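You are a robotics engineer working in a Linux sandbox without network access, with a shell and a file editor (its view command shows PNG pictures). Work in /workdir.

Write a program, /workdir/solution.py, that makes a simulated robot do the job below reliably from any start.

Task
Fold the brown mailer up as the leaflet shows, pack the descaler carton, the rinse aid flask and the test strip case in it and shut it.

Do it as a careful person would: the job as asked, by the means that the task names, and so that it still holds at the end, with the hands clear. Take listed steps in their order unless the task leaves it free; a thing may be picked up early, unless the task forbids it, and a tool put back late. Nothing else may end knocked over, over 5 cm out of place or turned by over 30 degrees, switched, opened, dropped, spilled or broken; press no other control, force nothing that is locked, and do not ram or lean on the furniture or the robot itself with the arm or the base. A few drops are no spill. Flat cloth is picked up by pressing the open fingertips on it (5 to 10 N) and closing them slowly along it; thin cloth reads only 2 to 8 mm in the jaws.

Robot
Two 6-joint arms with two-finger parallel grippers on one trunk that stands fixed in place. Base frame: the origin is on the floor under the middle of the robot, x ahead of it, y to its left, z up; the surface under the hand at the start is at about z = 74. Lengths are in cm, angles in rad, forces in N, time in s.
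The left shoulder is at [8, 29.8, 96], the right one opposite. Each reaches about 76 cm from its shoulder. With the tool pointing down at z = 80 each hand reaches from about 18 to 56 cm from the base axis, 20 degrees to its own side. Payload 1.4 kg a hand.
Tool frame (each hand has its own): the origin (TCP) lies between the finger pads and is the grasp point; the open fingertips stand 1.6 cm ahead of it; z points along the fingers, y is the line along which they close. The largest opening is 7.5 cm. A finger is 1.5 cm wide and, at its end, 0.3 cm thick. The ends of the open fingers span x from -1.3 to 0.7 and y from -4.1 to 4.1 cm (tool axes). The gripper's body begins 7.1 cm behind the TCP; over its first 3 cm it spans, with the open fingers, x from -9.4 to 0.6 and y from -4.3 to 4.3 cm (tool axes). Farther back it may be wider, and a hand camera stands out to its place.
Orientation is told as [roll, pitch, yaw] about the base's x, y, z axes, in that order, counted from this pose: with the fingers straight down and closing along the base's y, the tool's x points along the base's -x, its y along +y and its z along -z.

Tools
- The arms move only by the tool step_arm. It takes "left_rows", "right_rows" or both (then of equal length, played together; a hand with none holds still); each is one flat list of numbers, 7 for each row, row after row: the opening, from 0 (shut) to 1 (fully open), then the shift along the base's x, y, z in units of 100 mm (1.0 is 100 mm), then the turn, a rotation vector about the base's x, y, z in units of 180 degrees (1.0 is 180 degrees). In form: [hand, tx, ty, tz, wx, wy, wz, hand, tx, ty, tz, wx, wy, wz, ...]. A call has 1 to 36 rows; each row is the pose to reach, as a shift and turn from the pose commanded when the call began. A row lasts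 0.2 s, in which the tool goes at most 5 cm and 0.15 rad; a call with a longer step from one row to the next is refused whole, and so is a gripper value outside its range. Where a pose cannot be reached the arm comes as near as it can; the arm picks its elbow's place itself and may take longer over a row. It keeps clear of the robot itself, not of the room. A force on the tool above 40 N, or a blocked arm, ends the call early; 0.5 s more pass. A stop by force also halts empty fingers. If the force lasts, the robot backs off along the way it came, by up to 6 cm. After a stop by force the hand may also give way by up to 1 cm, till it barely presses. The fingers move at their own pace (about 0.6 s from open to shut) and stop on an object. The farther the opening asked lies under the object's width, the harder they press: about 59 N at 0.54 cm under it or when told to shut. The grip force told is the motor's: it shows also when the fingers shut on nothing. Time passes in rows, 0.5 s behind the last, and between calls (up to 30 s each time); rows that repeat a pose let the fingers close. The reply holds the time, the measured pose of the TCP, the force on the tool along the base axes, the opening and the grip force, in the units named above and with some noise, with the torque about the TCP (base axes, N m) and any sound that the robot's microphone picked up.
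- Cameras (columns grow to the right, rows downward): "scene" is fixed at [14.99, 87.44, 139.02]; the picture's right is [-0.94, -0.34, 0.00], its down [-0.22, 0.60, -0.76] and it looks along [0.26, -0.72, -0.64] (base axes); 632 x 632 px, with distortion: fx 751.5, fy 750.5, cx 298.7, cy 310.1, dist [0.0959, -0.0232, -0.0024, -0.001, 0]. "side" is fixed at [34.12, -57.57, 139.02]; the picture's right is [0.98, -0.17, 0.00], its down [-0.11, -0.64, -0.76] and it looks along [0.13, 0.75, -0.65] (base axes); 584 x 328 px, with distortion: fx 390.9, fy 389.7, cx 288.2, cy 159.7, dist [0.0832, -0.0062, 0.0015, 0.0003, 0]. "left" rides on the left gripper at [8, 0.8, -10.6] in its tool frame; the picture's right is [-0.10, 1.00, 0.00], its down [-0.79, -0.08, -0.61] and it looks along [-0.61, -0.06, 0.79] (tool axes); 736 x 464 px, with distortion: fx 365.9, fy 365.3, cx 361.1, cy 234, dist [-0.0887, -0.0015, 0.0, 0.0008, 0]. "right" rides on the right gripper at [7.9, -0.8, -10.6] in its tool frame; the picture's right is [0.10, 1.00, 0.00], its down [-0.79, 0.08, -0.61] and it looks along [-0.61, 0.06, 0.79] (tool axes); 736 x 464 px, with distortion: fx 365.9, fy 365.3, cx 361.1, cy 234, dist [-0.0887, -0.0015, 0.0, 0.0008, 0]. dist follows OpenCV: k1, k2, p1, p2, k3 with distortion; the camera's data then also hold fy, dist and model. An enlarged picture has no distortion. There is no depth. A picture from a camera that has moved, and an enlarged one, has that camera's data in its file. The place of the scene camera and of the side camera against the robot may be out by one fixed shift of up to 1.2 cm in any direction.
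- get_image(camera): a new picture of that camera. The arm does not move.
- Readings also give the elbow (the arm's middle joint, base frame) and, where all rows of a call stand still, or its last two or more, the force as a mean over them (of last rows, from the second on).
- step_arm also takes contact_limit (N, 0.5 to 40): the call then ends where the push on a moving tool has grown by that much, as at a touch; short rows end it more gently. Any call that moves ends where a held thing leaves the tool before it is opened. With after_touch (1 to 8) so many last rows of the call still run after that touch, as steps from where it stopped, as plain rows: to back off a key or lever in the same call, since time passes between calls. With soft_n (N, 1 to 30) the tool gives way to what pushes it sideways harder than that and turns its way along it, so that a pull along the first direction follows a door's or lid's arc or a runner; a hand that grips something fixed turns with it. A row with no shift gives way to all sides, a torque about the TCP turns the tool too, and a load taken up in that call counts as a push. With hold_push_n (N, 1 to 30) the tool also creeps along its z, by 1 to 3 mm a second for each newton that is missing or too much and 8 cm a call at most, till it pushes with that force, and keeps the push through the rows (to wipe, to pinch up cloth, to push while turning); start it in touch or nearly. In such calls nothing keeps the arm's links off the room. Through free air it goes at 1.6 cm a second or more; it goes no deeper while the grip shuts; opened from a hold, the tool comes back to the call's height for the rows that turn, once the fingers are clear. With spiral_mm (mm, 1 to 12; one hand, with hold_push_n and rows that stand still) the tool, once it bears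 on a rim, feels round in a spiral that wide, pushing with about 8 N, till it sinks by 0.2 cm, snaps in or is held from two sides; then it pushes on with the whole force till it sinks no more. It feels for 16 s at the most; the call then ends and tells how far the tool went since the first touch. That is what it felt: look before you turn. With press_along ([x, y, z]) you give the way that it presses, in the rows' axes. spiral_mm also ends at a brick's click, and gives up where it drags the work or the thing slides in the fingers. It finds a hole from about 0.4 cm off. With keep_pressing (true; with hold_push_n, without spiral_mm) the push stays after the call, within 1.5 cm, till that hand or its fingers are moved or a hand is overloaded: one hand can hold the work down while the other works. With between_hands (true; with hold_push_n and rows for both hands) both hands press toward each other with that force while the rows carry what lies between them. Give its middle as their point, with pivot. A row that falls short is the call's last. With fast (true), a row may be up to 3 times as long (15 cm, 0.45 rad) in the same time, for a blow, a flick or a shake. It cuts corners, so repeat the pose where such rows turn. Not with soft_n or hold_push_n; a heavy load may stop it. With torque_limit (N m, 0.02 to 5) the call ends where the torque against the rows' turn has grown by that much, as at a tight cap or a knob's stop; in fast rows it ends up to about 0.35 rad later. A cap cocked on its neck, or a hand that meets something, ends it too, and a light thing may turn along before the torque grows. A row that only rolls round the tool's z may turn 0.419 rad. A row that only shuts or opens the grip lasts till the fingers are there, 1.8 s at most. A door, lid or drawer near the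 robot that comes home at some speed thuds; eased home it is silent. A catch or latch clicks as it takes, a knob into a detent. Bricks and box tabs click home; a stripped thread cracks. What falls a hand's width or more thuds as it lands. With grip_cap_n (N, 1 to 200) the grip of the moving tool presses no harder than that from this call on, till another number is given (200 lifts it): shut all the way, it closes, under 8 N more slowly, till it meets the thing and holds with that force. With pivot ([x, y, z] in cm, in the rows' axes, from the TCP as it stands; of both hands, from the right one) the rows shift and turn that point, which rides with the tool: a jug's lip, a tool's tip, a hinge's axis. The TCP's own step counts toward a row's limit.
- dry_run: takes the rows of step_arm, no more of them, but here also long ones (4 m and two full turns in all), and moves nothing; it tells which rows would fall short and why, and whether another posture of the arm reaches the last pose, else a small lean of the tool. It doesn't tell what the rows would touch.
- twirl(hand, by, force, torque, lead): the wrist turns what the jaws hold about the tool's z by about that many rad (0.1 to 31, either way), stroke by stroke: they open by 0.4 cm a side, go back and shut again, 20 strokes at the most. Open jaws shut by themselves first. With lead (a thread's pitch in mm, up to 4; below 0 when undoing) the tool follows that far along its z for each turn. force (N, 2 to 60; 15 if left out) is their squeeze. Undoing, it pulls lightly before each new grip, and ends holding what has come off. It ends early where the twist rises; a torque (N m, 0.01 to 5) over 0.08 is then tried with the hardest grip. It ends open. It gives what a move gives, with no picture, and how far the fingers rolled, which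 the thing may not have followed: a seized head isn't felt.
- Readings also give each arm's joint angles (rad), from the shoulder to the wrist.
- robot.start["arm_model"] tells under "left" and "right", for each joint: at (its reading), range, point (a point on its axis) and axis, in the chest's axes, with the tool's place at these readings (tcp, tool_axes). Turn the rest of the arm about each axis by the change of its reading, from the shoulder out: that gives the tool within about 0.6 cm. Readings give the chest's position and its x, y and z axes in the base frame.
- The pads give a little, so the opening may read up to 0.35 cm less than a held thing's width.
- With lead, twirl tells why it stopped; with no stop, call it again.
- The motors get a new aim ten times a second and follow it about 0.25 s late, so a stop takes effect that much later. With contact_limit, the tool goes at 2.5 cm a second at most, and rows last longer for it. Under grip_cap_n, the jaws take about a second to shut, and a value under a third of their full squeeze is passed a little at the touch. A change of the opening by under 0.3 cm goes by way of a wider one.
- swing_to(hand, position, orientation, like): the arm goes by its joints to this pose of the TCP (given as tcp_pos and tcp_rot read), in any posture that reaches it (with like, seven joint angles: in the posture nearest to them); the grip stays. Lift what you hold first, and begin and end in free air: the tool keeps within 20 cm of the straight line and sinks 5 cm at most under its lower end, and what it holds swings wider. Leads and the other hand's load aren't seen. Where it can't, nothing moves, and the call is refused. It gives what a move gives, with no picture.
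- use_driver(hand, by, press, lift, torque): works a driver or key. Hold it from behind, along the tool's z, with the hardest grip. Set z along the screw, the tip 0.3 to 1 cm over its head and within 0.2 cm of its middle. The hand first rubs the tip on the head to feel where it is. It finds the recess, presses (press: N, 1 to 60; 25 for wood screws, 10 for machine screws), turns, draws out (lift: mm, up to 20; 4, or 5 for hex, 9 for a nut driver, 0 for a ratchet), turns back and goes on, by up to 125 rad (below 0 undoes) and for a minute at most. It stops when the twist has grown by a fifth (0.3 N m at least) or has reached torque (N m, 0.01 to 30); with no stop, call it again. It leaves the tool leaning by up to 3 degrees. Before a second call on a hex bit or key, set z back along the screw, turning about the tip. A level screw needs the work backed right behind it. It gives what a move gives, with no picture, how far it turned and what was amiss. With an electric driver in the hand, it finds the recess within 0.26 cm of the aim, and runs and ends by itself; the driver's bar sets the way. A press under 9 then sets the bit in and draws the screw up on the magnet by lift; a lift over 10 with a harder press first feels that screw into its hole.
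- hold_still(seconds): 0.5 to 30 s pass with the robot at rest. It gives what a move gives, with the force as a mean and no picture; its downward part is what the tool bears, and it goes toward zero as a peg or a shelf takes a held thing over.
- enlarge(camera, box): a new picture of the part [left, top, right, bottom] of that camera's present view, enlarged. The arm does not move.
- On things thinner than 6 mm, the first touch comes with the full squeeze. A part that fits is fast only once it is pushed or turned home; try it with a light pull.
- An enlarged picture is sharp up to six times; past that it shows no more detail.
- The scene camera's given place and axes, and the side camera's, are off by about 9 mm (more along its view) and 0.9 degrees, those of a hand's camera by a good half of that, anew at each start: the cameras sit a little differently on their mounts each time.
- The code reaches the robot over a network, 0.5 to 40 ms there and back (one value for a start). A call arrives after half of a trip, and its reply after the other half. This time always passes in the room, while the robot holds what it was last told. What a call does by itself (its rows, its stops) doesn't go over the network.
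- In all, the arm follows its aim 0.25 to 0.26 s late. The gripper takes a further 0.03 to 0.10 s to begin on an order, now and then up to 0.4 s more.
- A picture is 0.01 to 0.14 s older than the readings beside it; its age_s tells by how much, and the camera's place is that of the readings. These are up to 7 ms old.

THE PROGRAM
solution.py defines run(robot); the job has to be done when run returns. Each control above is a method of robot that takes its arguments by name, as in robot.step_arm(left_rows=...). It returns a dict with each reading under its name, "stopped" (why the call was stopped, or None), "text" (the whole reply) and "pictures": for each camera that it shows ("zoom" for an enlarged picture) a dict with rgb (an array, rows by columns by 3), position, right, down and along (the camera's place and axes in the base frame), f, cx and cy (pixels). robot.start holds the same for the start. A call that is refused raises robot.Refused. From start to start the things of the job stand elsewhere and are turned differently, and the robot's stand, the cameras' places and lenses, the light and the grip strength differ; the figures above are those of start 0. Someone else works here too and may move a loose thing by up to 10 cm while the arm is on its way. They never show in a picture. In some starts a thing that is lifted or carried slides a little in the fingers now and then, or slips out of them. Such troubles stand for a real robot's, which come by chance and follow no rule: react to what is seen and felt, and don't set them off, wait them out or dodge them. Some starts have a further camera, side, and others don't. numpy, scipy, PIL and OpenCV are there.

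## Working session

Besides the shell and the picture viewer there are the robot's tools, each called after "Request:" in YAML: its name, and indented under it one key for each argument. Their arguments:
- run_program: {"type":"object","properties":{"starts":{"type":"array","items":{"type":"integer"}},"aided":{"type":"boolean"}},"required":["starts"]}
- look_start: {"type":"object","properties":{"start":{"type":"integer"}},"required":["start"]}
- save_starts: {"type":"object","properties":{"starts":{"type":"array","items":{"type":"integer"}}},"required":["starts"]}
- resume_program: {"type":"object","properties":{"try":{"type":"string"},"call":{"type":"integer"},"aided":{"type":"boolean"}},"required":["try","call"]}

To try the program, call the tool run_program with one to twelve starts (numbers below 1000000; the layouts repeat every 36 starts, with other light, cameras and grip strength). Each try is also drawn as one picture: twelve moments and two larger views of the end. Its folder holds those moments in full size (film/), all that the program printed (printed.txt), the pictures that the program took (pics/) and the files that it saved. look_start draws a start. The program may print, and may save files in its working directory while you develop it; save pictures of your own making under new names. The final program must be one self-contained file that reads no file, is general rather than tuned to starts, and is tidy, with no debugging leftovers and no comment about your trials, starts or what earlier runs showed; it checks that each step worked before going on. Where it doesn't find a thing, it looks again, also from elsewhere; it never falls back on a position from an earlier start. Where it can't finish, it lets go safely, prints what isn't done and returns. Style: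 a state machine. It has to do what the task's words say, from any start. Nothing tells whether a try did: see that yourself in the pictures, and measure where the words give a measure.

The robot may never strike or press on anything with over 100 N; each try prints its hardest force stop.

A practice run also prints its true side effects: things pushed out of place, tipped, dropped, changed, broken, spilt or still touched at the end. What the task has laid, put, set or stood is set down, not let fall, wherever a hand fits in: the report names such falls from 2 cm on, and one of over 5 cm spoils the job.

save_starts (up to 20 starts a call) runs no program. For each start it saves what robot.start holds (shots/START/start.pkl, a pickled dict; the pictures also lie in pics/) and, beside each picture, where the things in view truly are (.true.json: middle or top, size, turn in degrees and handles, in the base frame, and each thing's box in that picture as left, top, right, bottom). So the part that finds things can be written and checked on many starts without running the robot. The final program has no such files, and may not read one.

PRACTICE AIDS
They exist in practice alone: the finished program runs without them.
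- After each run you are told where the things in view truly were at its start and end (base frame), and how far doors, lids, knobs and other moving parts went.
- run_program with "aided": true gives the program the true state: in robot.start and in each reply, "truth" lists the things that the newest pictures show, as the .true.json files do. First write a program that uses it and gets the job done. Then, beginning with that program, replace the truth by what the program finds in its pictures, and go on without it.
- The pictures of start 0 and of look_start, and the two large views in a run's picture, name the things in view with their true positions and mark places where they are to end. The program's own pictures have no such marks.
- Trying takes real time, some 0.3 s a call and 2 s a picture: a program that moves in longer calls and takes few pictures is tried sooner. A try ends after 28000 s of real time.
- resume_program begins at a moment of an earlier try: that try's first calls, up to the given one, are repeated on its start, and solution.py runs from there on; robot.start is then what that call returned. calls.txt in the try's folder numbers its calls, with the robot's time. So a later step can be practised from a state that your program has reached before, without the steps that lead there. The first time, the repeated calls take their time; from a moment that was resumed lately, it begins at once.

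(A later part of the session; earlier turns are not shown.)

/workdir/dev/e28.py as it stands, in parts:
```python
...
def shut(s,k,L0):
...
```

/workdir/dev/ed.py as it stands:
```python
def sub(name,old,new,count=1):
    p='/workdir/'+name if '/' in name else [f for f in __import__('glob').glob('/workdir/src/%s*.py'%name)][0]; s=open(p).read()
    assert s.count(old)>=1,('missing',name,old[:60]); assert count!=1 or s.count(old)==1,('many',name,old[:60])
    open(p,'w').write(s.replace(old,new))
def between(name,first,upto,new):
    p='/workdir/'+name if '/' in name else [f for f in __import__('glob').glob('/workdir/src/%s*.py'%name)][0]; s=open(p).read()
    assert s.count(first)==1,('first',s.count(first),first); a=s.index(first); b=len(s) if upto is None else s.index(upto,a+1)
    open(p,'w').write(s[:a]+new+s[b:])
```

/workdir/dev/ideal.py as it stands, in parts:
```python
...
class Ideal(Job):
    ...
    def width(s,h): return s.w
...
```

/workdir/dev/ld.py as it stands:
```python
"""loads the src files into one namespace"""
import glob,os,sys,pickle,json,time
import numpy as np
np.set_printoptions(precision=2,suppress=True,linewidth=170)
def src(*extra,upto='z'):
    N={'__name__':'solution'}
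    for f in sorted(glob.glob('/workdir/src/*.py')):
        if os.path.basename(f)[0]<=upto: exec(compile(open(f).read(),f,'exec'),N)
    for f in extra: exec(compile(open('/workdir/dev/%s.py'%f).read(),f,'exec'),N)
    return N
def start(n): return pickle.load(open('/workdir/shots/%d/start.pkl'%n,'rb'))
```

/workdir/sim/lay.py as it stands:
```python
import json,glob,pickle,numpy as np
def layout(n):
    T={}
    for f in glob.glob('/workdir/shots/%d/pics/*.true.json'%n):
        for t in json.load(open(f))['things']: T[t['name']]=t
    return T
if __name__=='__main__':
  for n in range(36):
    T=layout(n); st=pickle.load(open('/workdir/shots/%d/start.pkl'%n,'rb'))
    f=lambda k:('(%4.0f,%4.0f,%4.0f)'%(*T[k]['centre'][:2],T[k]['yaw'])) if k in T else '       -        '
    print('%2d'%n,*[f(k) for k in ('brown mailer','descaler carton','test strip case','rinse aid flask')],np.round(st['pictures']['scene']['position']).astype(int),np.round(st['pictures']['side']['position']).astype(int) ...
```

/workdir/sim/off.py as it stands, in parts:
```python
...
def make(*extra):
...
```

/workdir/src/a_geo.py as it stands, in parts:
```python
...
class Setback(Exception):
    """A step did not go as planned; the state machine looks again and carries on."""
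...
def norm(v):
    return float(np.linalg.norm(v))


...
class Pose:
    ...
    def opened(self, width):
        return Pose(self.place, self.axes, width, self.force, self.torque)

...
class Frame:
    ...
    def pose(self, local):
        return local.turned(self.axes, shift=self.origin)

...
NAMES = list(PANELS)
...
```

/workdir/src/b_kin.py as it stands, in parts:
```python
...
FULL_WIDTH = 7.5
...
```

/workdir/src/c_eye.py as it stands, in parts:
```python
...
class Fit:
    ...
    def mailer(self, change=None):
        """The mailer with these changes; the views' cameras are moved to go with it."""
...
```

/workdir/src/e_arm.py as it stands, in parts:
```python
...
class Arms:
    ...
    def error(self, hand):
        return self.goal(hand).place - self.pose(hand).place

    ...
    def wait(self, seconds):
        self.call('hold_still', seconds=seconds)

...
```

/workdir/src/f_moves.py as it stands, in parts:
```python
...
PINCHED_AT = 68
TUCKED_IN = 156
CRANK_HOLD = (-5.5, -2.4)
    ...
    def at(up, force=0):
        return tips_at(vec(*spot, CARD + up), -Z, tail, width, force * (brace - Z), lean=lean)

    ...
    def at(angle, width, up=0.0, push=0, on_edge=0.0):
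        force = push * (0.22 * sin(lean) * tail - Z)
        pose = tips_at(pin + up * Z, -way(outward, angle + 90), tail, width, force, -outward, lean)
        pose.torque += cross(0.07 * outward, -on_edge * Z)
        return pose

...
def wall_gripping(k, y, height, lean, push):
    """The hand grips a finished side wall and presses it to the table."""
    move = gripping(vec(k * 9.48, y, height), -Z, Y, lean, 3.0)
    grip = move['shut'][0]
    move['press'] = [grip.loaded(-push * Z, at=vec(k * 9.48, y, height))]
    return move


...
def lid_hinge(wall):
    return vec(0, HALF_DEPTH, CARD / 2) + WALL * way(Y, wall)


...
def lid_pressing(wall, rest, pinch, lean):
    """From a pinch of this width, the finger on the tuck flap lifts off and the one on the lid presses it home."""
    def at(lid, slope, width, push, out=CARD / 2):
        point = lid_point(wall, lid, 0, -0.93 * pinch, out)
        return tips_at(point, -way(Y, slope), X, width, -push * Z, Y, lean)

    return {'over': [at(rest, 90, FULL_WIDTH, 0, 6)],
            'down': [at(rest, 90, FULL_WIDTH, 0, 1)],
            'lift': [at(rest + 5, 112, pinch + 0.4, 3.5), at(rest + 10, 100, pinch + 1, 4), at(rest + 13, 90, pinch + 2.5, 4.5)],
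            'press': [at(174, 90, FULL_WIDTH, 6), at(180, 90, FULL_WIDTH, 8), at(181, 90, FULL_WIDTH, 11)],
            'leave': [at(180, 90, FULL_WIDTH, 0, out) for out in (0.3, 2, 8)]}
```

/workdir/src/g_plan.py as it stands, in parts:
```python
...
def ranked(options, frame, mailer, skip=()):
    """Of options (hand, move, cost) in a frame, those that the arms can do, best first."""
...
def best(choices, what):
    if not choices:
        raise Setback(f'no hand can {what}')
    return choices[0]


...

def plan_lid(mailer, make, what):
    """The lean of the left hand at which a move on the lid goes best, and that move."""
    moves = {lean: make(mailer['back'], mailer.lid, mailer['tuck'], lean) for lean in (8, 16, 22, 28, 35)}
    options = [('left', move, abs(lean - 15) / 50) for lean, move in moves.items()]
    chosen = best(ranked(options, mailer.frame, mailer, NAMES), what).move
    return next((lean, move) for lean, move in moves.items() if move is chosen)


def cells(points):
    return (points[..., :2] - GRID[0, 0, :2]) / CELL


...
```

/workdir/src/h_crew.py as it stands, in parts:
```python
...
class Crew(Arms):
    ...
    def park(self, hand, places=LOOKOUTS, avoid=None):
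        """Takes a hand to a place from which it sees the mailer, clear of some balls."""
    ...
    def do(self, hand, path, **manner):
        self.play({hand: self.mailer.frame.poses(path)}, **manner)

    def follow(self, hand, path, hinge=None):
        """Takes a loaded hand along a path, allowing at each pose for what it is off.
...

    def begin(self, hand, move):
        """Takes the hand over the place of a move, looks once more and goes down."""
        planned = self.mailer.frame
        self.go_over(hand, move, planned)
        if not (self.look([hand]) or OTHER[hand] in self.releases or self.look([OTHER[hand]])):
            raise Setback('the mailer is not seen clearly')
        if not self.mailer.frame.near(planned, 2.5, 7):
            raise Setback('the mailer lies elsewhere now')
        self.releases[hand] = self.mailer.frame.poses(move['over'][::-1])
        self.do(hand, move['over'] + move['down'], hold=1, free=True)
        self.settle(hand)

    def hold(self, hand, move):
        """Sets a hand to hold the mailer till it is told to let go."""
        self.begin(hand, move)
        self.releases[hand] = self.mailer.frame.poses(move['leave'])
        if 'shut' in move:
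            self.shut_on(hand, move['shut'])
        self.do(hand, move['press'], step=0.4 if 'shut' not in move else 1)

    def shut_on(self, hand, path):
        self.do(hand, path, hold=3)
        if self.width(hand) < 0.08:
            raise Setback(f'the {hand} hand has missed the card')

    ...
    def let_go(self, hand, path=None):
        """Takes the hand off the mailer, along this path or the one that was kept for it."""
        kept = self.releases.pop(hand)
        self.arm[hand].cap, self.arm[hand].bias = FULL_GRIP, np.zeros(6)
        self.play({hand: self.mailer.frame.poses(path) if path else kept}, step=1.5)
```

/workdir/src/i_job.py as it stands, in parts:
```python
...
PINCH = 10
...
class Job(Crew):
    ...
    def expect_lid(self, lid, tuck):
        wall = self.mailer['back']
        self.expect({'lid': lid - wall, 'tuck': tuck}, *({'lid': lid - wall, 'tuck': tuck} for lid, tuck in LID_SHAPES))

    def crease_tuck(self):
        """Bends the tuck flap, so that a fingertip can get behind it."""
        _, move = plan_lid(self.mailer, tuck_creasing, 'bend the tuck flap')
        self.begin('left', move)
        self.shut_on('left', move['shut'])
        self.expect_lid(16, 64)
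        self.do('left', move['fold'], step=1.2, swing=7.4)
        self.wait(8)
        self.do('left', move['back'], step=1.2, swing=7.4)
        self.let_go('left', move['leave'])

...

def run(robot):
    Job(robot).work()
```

View /workdir/view/s.png

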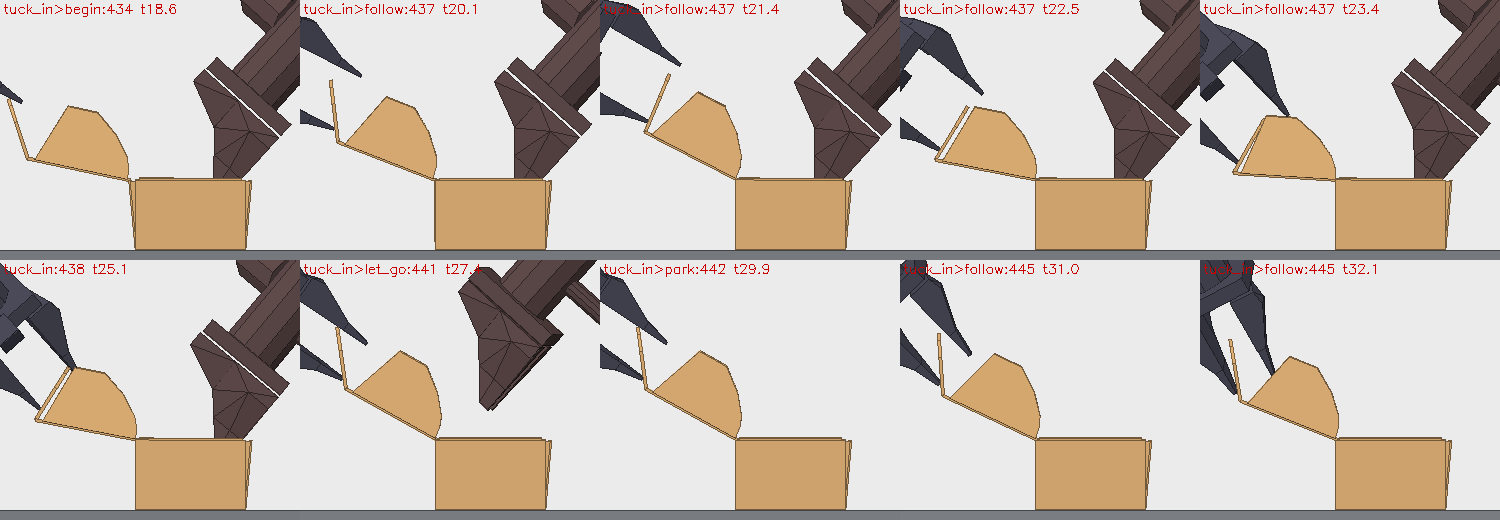

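```bash
cd /workdir; sim/run - <<'E'
from ed import *
sub('h','''    def begin(self, hand, move):
        """Takes the hand over the place of a move, looks once more and goes down."""
        planned = self.mailer.frame
''','''    def begin(self, hand, move):
        self.approach(hand, move)
        self.descend(hand, move)

    def approach(self, hand, move):
        """Takes the hand over the place of a move and looks once more."""
        planned = self.mailer.frame
''')
sub('h','''            raise Setback('the mailer lies elsewhere now')
''','''            raise Setback('the mailer lies elsewhere now')

    def descend(self, hand, move):
''')
between('g','def plan_lid','def cells','''def plan_lid(mailer, hand, make, what):
    """The lean at which a hand's move on the lid goes best, and that move."""
    moves = {lean: make(mailer['back'], mailer.lid, mailer['tuck'], lean) for lean in (8, 16, 22, 28, 35)}
    options = [(hand, move, abs(lean - 15) / 50) for lean, move in moves.items()]
    chosen = best(ranked(options, mailer.frame, mailer, NAMES), what).move
    return next((lean, move) for lean, move in moves.items() if move is chosen)


''')
between('i','    def crease_tuck','def run(','''    def begin_at_lid(self, hand, make, what):
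        """Begins a move that is made to fit the lid as it stands at the last look; returns its lean and the move."""
        lean, move = plan_lid(self.mailer, hand, make, what)
        self.approach(hand, move)
        move = make(self.mailer['back'], self.mailer.lid, self.mailer['tuck'], lean)
        self.descend(hand, move)
        return lean, move

    def crease_tuck(self):
        """Bends the tuck flap, so that a fingertip can get behind it."""
        _, move = self.begin_at_lid('left', tuck_creasing, 'bend the tuck flap')
        self.shut_on('left', move['shut'])
        self.expect_lid(16, 64)
        self.do('left', move['fold'], step=1.2, swing=7.4)
        self.wait(8)
        self.do('left', move['back'], step=1.2, swing=7.4)
        self.let_go('left', move['leave'])

    def tuck_in(self):
        """Pinches the tuck flap against the wings, swings the lid till the flap is inside the front wall and presses it shut."""
        if self.mailer.lid < 45:
            self.hold('right', wall_gripping(1, -2.3, 4.9, 42, 7))
        lean, move = self.begin_at_lid('left', corner_pinching, 'shut the lid')
        self.expect_lid(45, 66)
        self.arm['left'].cap = PINCH
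        self.follow('left', move['fold'])
        if norm(self.error('left')) > 1.5:
            raise Setback('the fingers are not astride the lid')
        self.do('left', move['shut'], hold=5)
        if 'right' in self.releases:
            self.let_go('right')
        self.park('right')
        self.expect_lid(100, 68)
        least = 2.7 if self.width('left') > 4.25 else 4
        self.follow('left', [pose.opened(least) for pose in move['swing']], lid_hinge(self.mailer['back']))
        move = lid_pressing(self.mailer['back'], TUCKED_IN, self.width('left'), lean)
        self.follow('left', move['lift'])
        self.press_home(move)

    def press_lid(self):
        """Presses home a lid whose tuck flap is in already."""
        _, move = self.begin_at_lid('left', lambda wall, lid, _, lean: lid_pressing(wall, lid, 3, lean), 'press the lid')
        self.press_home(move)

    def press_home(self, move):
        self.expect_lid(181, 86)
        self.do('left', move['press'], step=0.5)
        self.wait(10)
        self.let_go('left', move['leave'])


''')
sub('f',"TUCKED_IN = 156","TUCKED_IN = 163")
sub('f',"""'lift': [at(rest + 5, 112, pinch + 0.4, 3.5), at(rest + 10, 100, pinch + 1, 4), at(rest + 13, 90, pinch + 2.5, 4.5)],
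            'press': [at(174, 90, FULL_WIDTH, 6),""","""'lift': [at(rest + 3, 116, pinch + 0.6, 4), at(rest + 6, 102, pinch + 1.2, 5), at(rest + 9, 90, pinch + 2.5, 5)],
            'press': [at(175, 90, FULL_WIDTH, 6),""")
E
sed -i 's/    def check_pinch(s): pass\n//' dev/ideal.py; MU="(0.5,0.8)" sim/run dev/lids.py; LW=88 MU="(0.7,)" sim/run dev/lids.py
```

```text
0.5_0_0_0_0                  | 6.6 4.3 4.2 4.1 4.0 4.0 4.0 4.0 4.0 4.6 5.2 6.5 | (37.3 4.7 -10) lid 170 K97
0.5_0.3_0.4_2_0.3            | 6.6 4.0 4.0 4.0 4.0 4.0 4.0 4.0 4.0 4.6 5.2 6.5 | (37.5 6.3 -6) lid 125 K54
0.5_-0.3_-0.4_-2_0.3         | 6.6 4.0 4.0 4.0 4.0 4.0 4.0 4.0 4.0 4.6 5.2 6.5 | (37.1 6.9 -12) lid 128 K54
0.5_0.3_0.4_-2_-0.3          | 6.6 4.2 4.1 4.0 4.0 4.0 4.0 4.0 4.0 4.6 5.2 6.5 | (37.1 5.0 -11) lid 125 K58
0.5_0_-0.4_2_-0.3            | 6.6 4.2 4.1 4.0 4.0 4.0 4.0 4.0 4.0 4.6 5.2 6.5 | (38.1 4.6 -5) lid 171 K96
0.8_0_0_0_0                  | 6.6 4.8 4.7 4.7 4.6 4.6 4.5 4.5 4.5 5.1 5.7 7.0 | (36.6 3.3 -8) lid 168 K98
0.8_0.3_0.4_2_0.3            | 6.6 4.2 4.1 4.0 4.0 4.0 4.0 4.0 4.0 4.6 5.2 6.5 | (37.4 4.2 -4) lid 120 K68
0.8_-0.3_-0.4_-2_0.3         | 6.6 4.4 4.2 4.2 4.1 4.1 4.0 4.0 3.9 4.5 5.1 6.4 | (35.9 5.3 -10) lid 168 K98
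0.8_0.3_0.4_-2_-0.3          | 6.6 4.7 4.5 4.5 4.4 4.4 4.3 4.3 4.1 4.7 5.3 6.6 | (35.6 3.1 -11) lid 168 K98
0.8_0_-0.4_2_-0.3            | 6.6 4.5 4.4 4.3 4.3 4.2 4.2 4.2 4.0 4.6 5.2 6.5 | (37.0 0.8 -6) lid 167 K98
0.7_0_0_0_0                  | 6.6 4.0 4.0 4.0 4.0 4.0 4.0 4.0 4.0 4.6 5.2 6.5 | (36.3 2.6 -9) lid 118 K74
0.7_0.3_0.4_2_0.3            | 6.6 4.0 4.0 4.0 4.0 4.0 4.0 4.0 4.0 4.6 5.2 6.5 | (37.0 3.7 -5) lid 118 K67
0.7_-0.3_-0.4_-2_0.3         | 6.6 4.0 4.0 4.0 4.0 4.0 4.0 4.0 4.0 4.6 5.2 6.5 | (36.3 4.6 -10) lid 122 K68
0.7_0.3_0.4_-2_-0.3          | 6.6 4.0 4.0 4.0 4.0 4.0 4.0 4.0 4.0 4.6 5.2 6.5 | (36.0 2.8 -11) lid 117 K75
0.7_0_-0.4_2_-0.3            | 6.6 4.0 4.0 4.0 4.0 4.0 4.0 4.0 4.0 4.6 5.2 6.5 | (37.0 1.1 -6) lid 119 K75
```

```bash
cd /workdir; wc -l src/*; cat src/i_job*
```

```text
   299 src/a_geo.py
   145 src/b_kin.py
   433 src/c_eye.py
   111 src/d_cal.py
   188 src/e_arm.py
   336 src/f_moves.py
   272 src/g_plan.py
   185 src/h_crew.py
   470 src/i_job.py
  2439 total

# ------------------------------------------------------------- state machine

SEARCH = (((30, 30, 98), (42, 38)), ((36, 26, 100), (60, 26)), ((24, 36, 102), (30, 42)), ((34, 14, 100), (52, 8)),
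          ((24, 18, 102), (28, 18)))
STANDING = {'front': 72, 'right wing': 86, 'left wing': 86, 'back': 62}
VISITS = {'inspect': 150, 'recover': 25, 'carry': 12, 'pry': 7}
ITEM_GRIP = 25
PINCH = 10
SIDE_SHAPES = list(product((0, 18, 36, 52, 66), (0, 12, 28, 48, 68, 90, 112, 135)))
LID_SHAPES = ([(lid, tuck) for lid in (4, 16) for tuck in (0, 20, 40, 62)] + [(lid, 66) for lid in range(28, 130, 10)]
              + [(120, 35), (150, 106), (160, 102), (170, 94), (181, 86)])


def lone(name, angles):
    return [{name: angle} for angle in angles]


def side_shape(side, outer, bend):
    top = max(0, bend - 30) * 0.55
    return {side + ' outer': outer, side + ' top': top, side + ' inner': bend - top}


class Job(Crew):
    """The states.  Each is a method that returns the next state, or nothing to have the work inspected."""

    def __init__(self, robot):
        super().__init__(robot)
        self.table = self.flat_room = None
        self.items, self.shifts, self.packed, self.locked = {}, Counter(), [], set()
        self.visits, self.upset = Counter(), False

    def work(self, state=('survey',)):
        while state != ('done',):
            self.visits[state] += 1
            if self.visits[state] > VISITS.get(state[0], 5):
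                return self.give_up(state)
            state = self.step(state)
        print('The mailer is packed and shut.')

    def step(self, state):
        try:
            return getattr(self, state[0])(*state[1:]) or ('inspect',)
        except Setback as setback:
            print(f'{" ".join(state)}: {setback}')
            return 'recover',

    def recover(self):
        """Gets both hands off the work."""
        self.upset = True
        if self.laden:
            self.set_down(self.laden)
        for hand in reversed(list(self.releases)):
            self.back_off(hand)
        return ('survey',) if self.table is None else None

    def give_up(self, state):
        try:
            self.recover()
            if self.mailer:
                self.park_both()
        except Setback as setback:
            print(setback)
        left = [name for name in ITEMS if name not in self.packed]
        print(f'Not done: the step "{" ".join(state)}" keeps failing.', f'Not packed: {", ".join(left)}.' * bool(left),
              'The mailer is not shut.')

    def inspect(self):
        """Looks at the work with both hands and names the next state."""
        self.park_both()
        doubted = self.loose_creases() if self.upset else ()
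        if not self.look(HANDS, 1.5, doubted):
            for hand in HANDS:
                self.park(hand, LOOKOUTS[1 + self.visits['recover',] % 3:])
            if not self.look(HANDS, 3, doubted):
                raise Setback('the mailer is not seen clearly')
        self.upset = False
        self.note_items(self.views, [name for name in ITEMS if name not in self.packed])
        return self.next_state()

    def loose_creases(self):
        """The creases that a mishap may have bent."""
        parts = [side + part for side in HANDS if side not in self.locked for part in (' outer', ' inner', ' front ear', ' back ear')]
        return ['front', 'back'] * (not self.locked) + parts + ['left wing', 'right wing'] * (self.mailer.lid < 45)

    def next_state(self):
        mailer = self.mailer
        if len(self.packed) == len(ITEMS):
            return self.shutting()
        for name in ITEMS:
            if name not in self.items and name not in self.packed:
                return 'find', name
        for name, frame in self.items.items():
            if len(self.locked) < 2 and in_the_way(name, frame, self.needed_room() + (0, 2.6, 99)[min(self.shifts[name], 2)]):
                return 'shift', name
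        if mailer['back'] < 10:
            if not mailer.frame.near(self.table.flat_place, 2.5, 7):
                return self.raising(first_flap(mailer)) or ('carry',)
            return self.raising('right wing') or self.raising('left wing') or ('crank',)
        if mailer['back'] < STANDING['back'] and max(mailer['left back ear'], mailer['right back ear']) < 45:
            return 'crank',
        if not mailer.frame.near(BUILDING_PLACE, 2.2, 6):
            return 'carry',
        if not self.locked and self.raising('front'):
            return self.raising('front')
        for side in ('right', 'left'):
            if mailer[side + ' outer'] < 20 and min(mailer[side + ' front ear'], mailer[side + ' back ear']) < 70:
                return 'twist_ears', side
        for side in ('right', 'left'):
            if side not in self.locked:
                return ('pry', side + ' inner') if mailer[side + ' top'] + mailer[side + ' inner'] < LIFTED else ('roll', side)
        return 'pack', next(name for name in ITEMS if name not in self.packed)

    def needed_room(self):
        return self.flat_room if self.mailer['back'] < 10 else room_while_building(self.mailer)

    def shutting(self):
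        """The state that takes the lid further toward shut."""
        mailer = self.mailer
        if mailer.lid > 175:
            return 'done',
        if mailer.lid > 135:
            return 'press_lid',
        if mailer.lid > 45:
            return 'tuck_in',
        if not mailer.frame.near(SHUTTING_PLACE, 3, 8):
            return 'carry',
        return ('crease_tuck',) if mailer['tuck'] < 54 else ('tuck_in',)

    def raising(self, flap):
        """The state that takes a flap further toward standing, if it does not stand."""
        if self.mailer[flap] < STANDING[flap]:
            return ('pry' if self.mailer[flap] < LIFTED else 'fold'), flap
        return None

    def survey(self):
        """Finds the blank and the items, and measures the errors of the arms and their cameras against the blank."""
        for hand in HANDS:
            self.restart(hand, self.width(hand))
        views = [self.view(camera) for camera in ('scene', *HANDS)]
        for hand, view in zip(HANDS, views[1:]):
            self.calibration.fingers[hand] = fit_fingers(hand, [view])
            self.calibration.mounts[hand] = self.calibration.fingers[hand][0]
        fit = Fit(views, Mailer(find_blank(views)[0]), (2, 2, 4), np.zeros(len(NAMES)), (1, 1, 1, 2, 2, 3))
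        fit.refine((16, 12, 9, 6, 4))
        self.mailer = fit.mailer()
        self.calibration.sightings, views = [], views[:1]
        for hand in HANDS:
            self.park(OTHER[hand], LOOKOUTS[2:])
            views += self.sight_blank(hand)
        self.mailer = Mailer(self.calibration.solve(self.mailer.frame))
        for hand in HANDS:
            self.relax(hand)
        for view in views[1:]:
            view.place, view.axes = self.calibration.camera(view.hand, view.joints)
        self.park_both()
        self.note_items(views[1:])
        for name in ITEMS:
            views += [] if name in self.items else self.search(name)
        self.table = Table(views, self.mailer.outline() + [item_corners(name, frame) for name, frame in self.items.items()])
        self.flat_room = self.table.room_while_flat(self.mailer, first_flap(self.mailer))

    def sight_blank(self, hand):
        """Takes pictures of the blank from several sides for the calibration."""
        views = []
        for pose in plan_sightings(hand, self.mailer.frame.points((0, 5, 0))):
            if self.route(hand, pose):
                self.reach(hand, pose)
                view = self.view(hand)
                fit = Fit([view], self.mailer, np.zeros(3), np.zeros(len(NAMES)), (2, 2, 1, 3, 3, 5))
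                fit.align(Fit.CAMERAS + np.array([0, 1, 2, 5]), (2, 2, 1, 4))
                fit.refine()
                if fit.share() > 0.7:
                    self.calibration.add(hand, view.joints, fit)
                    views.append(view)
        if len(views) < 4:
            raise Setback(f'the {hand} hand has seen too little of the blank')
        return views

    def note_items(self, views, names=ITEMS):
        """Notes the items that the views show well, if they are new or have been moved."""
        for name in names:
            frame, quality = max((find_item(view, name) for view in views), key=lambda sighting: sighting[1])
            if quality > 0.55 and (name not in self.items or norm(frame.origin - self.items[name].origin) > 2):
                self.items[name] = frame

    def find(self, name):
        """Finds an item again that was moved or has slipped; it may have fallen into the box."""
        if self.locked:
            middle = self.mailer.frame.origin
            self.reach('right', gazing(middle + vec(-5, -4, 23), middle))
            if shows_inside(self.view('right'), name, self.mailer.frame):
                return self.packed.append(name)
        self.search(name)

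    def search(self, name):
        """Looks over the table till an item is seen; returns the views that it took."""
        views = []
        for hand, ((x, y, z), (far, aside)) in product(HANDS if name.endswith('flask') else HANDS[::-1], SEARCH):
            k = -SIGN[hand]
            pose = gazing(vec(x, k * y, z), vec(far, k * aside, TABLE))
            if ease(hand, [pose])[0] > 0 and self.route(hand, pose):
                self.reach(hand, pose)
                views.append(self.view(hand))
                self.note_items(views[-1:], [each for each in ITEMS if each not in self.items and each not in self.packed])
            if name in self.items:
                return views
        raise Setback(f'the {name} is nowhere to be seen')

    def pry(self, flap):
        """Bends a flat flap so far that its edge stays off the table."""
        _, hand, move, _ = plan_prying(self.mailer, flap)
        self.begin(hand, move)
        self.expect({flap: 12}, *lone(flap, (0, 6, 18, 24)))
        self.do(hand, move['press'], step=0.4, hold=1)
        self.arm[hand].cap = 13
        self.do(hand, move['close'], hold=4)
        self.do(hand, move['lift'], step=2, hold=8)
        self.let_go(hand, move['leave'])

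    def fold(self, flap):
        """Folds the front wall or a wing well past square, so that it stays standing."""
        (_, hand, move, swept), holder = plan_wedging(self.mailer, flap)
        self.hold(holder.hand, holder.move)
        self.begin(hand, move)
        ears = {side + ' front ear': -7 for side in HANDS}
        self.expect({flap: 87, **ears} if flap == 'front' else {flap: 102}, *lone(flap, range(0, 112, 8)))
        self.do(hand, move['meet'], step=0.5, hold=1)
        self.follow(hand, move['fold'] + move['fold'][-1:])
        self.wait(10 if flap == 'front' else 6)
        self.let_go(hand, move['back'] + move['leave'])
        self.let_go(holder.hand)

    def carry(self):
        """Takes the mailer by a standing flap to the place where the next steps are done."""
        goal = BUILDING_PLACE if self.mailer['back'] > 10 else self.table.flat_place
        goal = SHUTTING_PLACE if len(self.packed) == len(ITEMS) else goal
        (_, hand, move, _), frames = plan_carrying(self.mailer, carrying_frames(self.mailer, goal, self.table.far))
        self.go_over(hand, move, self.mailer.frame)
        self.park(OTHER[hand], avoid=ease(hand, [frame.pose(move['shut'][0]) for frame in frames])[1])
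        self.begin(hand, move)
        self.shut_on(hand, move['shut'])
        grip = move['shut'][0]
        self.play({hand: [frame.pose(grip.raised(0.4)) for frame in [self.mailer.frame] + frames[1:]] + [frames[-1].pose(grip)]},
                  swing=7.4, hold=1)
        self.mailer = self.mailer.moved(frames[-1])
        self.settle(hand)
        self.let_go(hand, move['leave'])

    def crank(self):
        """Folds the back wall."""
        (_, hand, move, _), holder = plan_cranking(self.mailer)
        self.hold(holder.hand, holder.move)
        self.begin(hand, move)
        self.shut_on(hand, move['shut'])
        self.expect({'back': 77, 'lid': -84, 'left back ear': -12, 'right back ear': -12},
                    *({'back': angle, 'lid': -angle * 1.1} for angle in range(0, 90, 10)))
        self.do(hand, move['fold'], step=1)
        self.wait(10)
        self.do(hand, move['back'], step=1)
        self.let_go(hand, move['leave'])
        self.let_go(holder.hand)

    def twist_ears(self, side):
        """Turns the two ears of one side in."""
        k = SIGN[side]
        self.hold(OTHER[side], holding((-k * 20.5, 0), -k * X, -10))
        for j, wall in ((1, 'back'), (-1, 'front')):
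            ear = f'{side} {wall} ear'
            if self.mailer[ear] < 70:
                move = ear_twisting(k, j, self.mailer[wall], self.mailer[ear])
                self.begin(side, move)
                self.shut_on(side, move['shut'])
                self.expect({ear: 90}, *lone(ear, range(0, 110, 12)))
                self.do(side, move['fold'], swing=7.4)
                self.wait(6.5 + 1.5 * j)
                self.do(side, move['back'], swing=7.4)
                self.let_go(side, move['leave'])
        self.let_go(OTHER[side])

    def roll(self, side):
        """Rolls a side wall over the ears and presses its tabs into the slots."""
        k, other, clicks = SIGN[side], OTHER[side], self.clicks
        if other in self.locked:
            self.hold(other, wall_gripping(-k, 0, 4, SIDE_LEAN, 12))
        else:
            self.hold(other, propping(-k, self.mailer['back'], self.mailer[other + ' back ear']))
            self.expect({'back': PROPPED})
        move = side_rolling(k, self.mailer[side + ' outer'], self.mailer[side + ' top'] + self.mailer[side + ' inner'])
        self.begin(side, move)
        self.expect(side_shape(side, 90, 180), *(side_shape(side, *shape) for shape in SIDE_SHAPES))
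        self.do(side, move['meet'], step=0.5, hold=1)
        self.do(side, move['sweep'] + move['bend'], step=1)
        if self.error(side)[2] < -1.3:
            raise Setback(f'the {side} inner wall does not go down')
        self.do(side, move['press'], step=1)
        self.wait(6)
        self.do(side, move['upright'])
        self.lock(side, move['leave'])
        if self.clicks > clicks:
            self.locked.add(side)
        self.let_go(other)

    def lock(self, side, leave):
        """Squeezes a rolled wall and draws it down; if its tabs do not click, presses on its top."""
        clicks, lock, seat = self.clicks, side_locking(SIGN[side], 14), side_seating(SIGN[side])
        self.do(side, lock['shut'], hold=2)
        if not 0.6 < self.width(side) < 1.7:
            raise Setback(f'the {side} wall is not in the jaws')
        self.arm[side].cap = 12
        self.do(side, lock['loosen'], hold=2)
        self.do(side, lock['slide'], step=0.3)
        self.do(side, lock['open'], step=1.5)
        self.arm[side].cap = FULL_GRIP
        self.do(side, leave, step=1.5)
        if self.clicks == clicks and self.look([side]) and self.mailer[side + ' outer'] > 80:
            self.do(side, seat['over'] + seat['down'], hold=2, free=True)
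            self.settle(side)
            self.do(side, seat['press'], step=0.4, hold=2)
            self.do(side, seat['leave'], hold=1)
        self.releases.pop(side)

    def over_item(self, name, hand, move):
        """Takes the hand down to an item, with a look from above and one from close by; returns the item's frame."""
        planned = self.items.pop(name)
        self.go_over(hand, move, planned)
        frame = follow_item(self.view(hand), name, planned)
        if frame is None:
            raise Setback(f'the {name} is not under the hand')
        for path in (move['near'], move['down']):
            self.items[name] = frame
            if not frame.near(planned, 3, 15):
                raise Setback(f'the {name} lies elsewhere now')
            self.releases[hand] = frame.poses(move['over'])
            self.play({hand: frame.poses([move['near'][0]] + path)}, step=2, hold=1, free=True)
            if path is move['near']:
                frame = follow_item(self.view(hand), name, frame) or frame
        self.settle(hand)
        return frame

    def pick(self, name, hand, move):
        grip = self.over_item(name, hand, move).pose(move['shut'][0])
        self.arm[hand].cap = ITEM_GRIP
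        self.play({hand: [grip]}, hold=6)
        self.laden = hand
        del self.items[name]
        self.check_load(name, hand)
        self.play({hand: [grip.raised(3.2)]}, step=1.2)
        self.check_load(name, hand)

    def check_load(self, name, hand):
        if abs(self.width(hand) - ITEMS[name][0][1]) > 0.9:
            raise Setback(f'the {name} is not in the jaws')

    def set_down(self, hand):
        """Lowers what the jaws hold till it bears on something, and lets go."""
        while self.width(hand) > 1 and self.goal(hand).place[2] > TABLE + 1.3:
            if self.bearing(hand) or self.error(hand)[2] < -0.35:
                break
            self.play({hand: [self.goal(hand).raised(-0.4)]})
        pose = self.goal(hand).raised(max(0, -self.error(hand)[2])).opened(min(FULL_WIDTH, self.width(hand) + 0.9))
        self.arm[hand].cap, self.laden = FULL_GRIP, None
        self.releases.pop(hand, None)
        self.play({hand: [pose] * 4 + [pose.raised(max(7, TABLE + 11.5 - pose.place[2]))]}, step=1.5)

    def shift(self, name):
        """Puts an item where it is out of the way and can be packed from."""
        frame, room = self.items[name], self.needed_room()
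        others = [item_rim(other, place) for other, place in self.items.items() if other != name]
        grips = plan_picking(name, frame, self.mailer)
        if not grips:
            return 'drag', name
        plan = plan_shifting(name, frame, grips, self.table, room, others)
        if plan:
            (_, hand, move, _), spot = plan
            self.pick(name, hand, move)
            grip = spot.pose(move['shut'][0])
            self.reach(hand, grip.raised(3.2))
            self.check_load(name, hand)
            self.play({hand: [grip.raised(0.3)]}, step=1, hold=1, free=True)
            self.items[name] = spot
            self.shifts[name] += 1
            self.set_down(hand)
        else:
            self.shifts[name] += 1

    def drag(self, name):
        """Pulls an item nearer that lies too far off to be gripped."""
        _, hand, move, _ = plan_dragging(name, self.items[name], self.mailer)
        frame = self.over_item(name, hand, move)
        del self.items[name]
        self.play({hand: frame.poses(move['pull'])}, step=1.2)
        self.releases[hand] = frame.poses(move['leave'])
        self.let_go(hand)

    def pack(self, name):
        """Lays an item in the box, on those that are there already."""
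        floor = CARD + sum(ITEMS[each][0][2] for each in self.packed)
        plans = plan_packing(name, self.items[name], self.mailer, floor)
        if not plans:
            return 'shift', name
        (_, hand, move, _), (_, _, laying, _) = plans[0]
        self.pick(name, hand, move)
        self.go_over(hand, {'over': laying['beside'] + laying['over']}, self.mailer.frame)
        self.check_load(name, hand)
        self.do(hand, laying['over'], step=2, hold=1, free=True)
        self.settle(hand)
        self.check_load(name, hand)
        self.do(hand, laying['down'], step=1, hold=1, free=True)
        self.set_down(hand)
        if shows_inside(self.view(hand), name, self.mailer.frame):
            self.packed.append(name)

    def expect_lid(self, lid, tuck):
        wall = self.mailer['back']
        self.expect({'lid': lid - wall, 'tuck': tuck}, *({'lid': lid - wall, 'tuck': tuck} for lid, tuck in LID_SHAPES))

    def begin_at_lid(self, hand, make, what):
        """Begins a move that is made to fit the lid as it stands at the last look; returns its lean and the move."""
        lean, move = plan_lid(self.mailer, hand, make, what)
        self.approach(hand, move)
        move = make(self.mailer['back'], self.mailer.lid, self.mailer['tuck'], lean)
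        self.descend(hand, move)
        return lean, move

    def crease_tuck(self):
        """Bends the tuck flap, so that a fingertip can get behind it."""
        _, move = self.begin_at_lid('left', tuck_creasing, 'bend the tuck flap')
        self.shut_on('left', move['shut'])
        self.expect_lid(16, 64)
        self.do('left', move['fold'], step=1.2, swing=7.4)
        self.wait(8)
        self.do('left', move['back'], step=1.2, swing=7.4)
        self.let_go('left', move['leave'])

    def tuck_in(self):
        """Pinches the tuck flap against the wings, swings the lid till the flap is inside the front wall and presses it shut."""
        if self.mailer.lid < 45:
            self.hold('right', wall_gripping(1, -2.3, 4.9, 42, 7))
        lean, move = self.begin_at_lid('left', corner_pinching, 'shut the lid')
        self.expect_lid(45, 66)
        self.arm['left'].cap = PINCH
        self.follow('left', move['fold'])
        if norm(self.error('left')) > 1.5:
            raise Setback('the fingers are not astride the lid')
        self.do('left', move['shut'], hold=5)
        if 'right' in self.releases:
            self.let_go('right')
        self.park('right')
        self.expect_lid(100, 68)
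        least = 2.7 if self.width('left') > 4.25 else 4
        self.follow('left', [pose.opened(least) for pose in move['swing']], lid_hinge(self.mailer['back']))
        move = lid_pressing(self.mailer['back'], TUCKED_IN, self.width('left'), lean)
        self.follow('left', move['lift'])
        self.press_home(move)

    def press_lid(self):
        """Presses home a lid whose tuck flap is in already."""
        _, move = self.begin_at_lid('left', lambda wall, lid, _, lean: lid_pressing(wall, lid, 3, lean), 'press the lid')
        self.press_home(move)

    def press_home(self, move):
        self.expect_lid(181, 86)
        self.do('left', move['press'], step=0.5)
        self.wait(10)
        self.let_go('left', move['leave'])


def run(robot):
    Job(robot).work()
```

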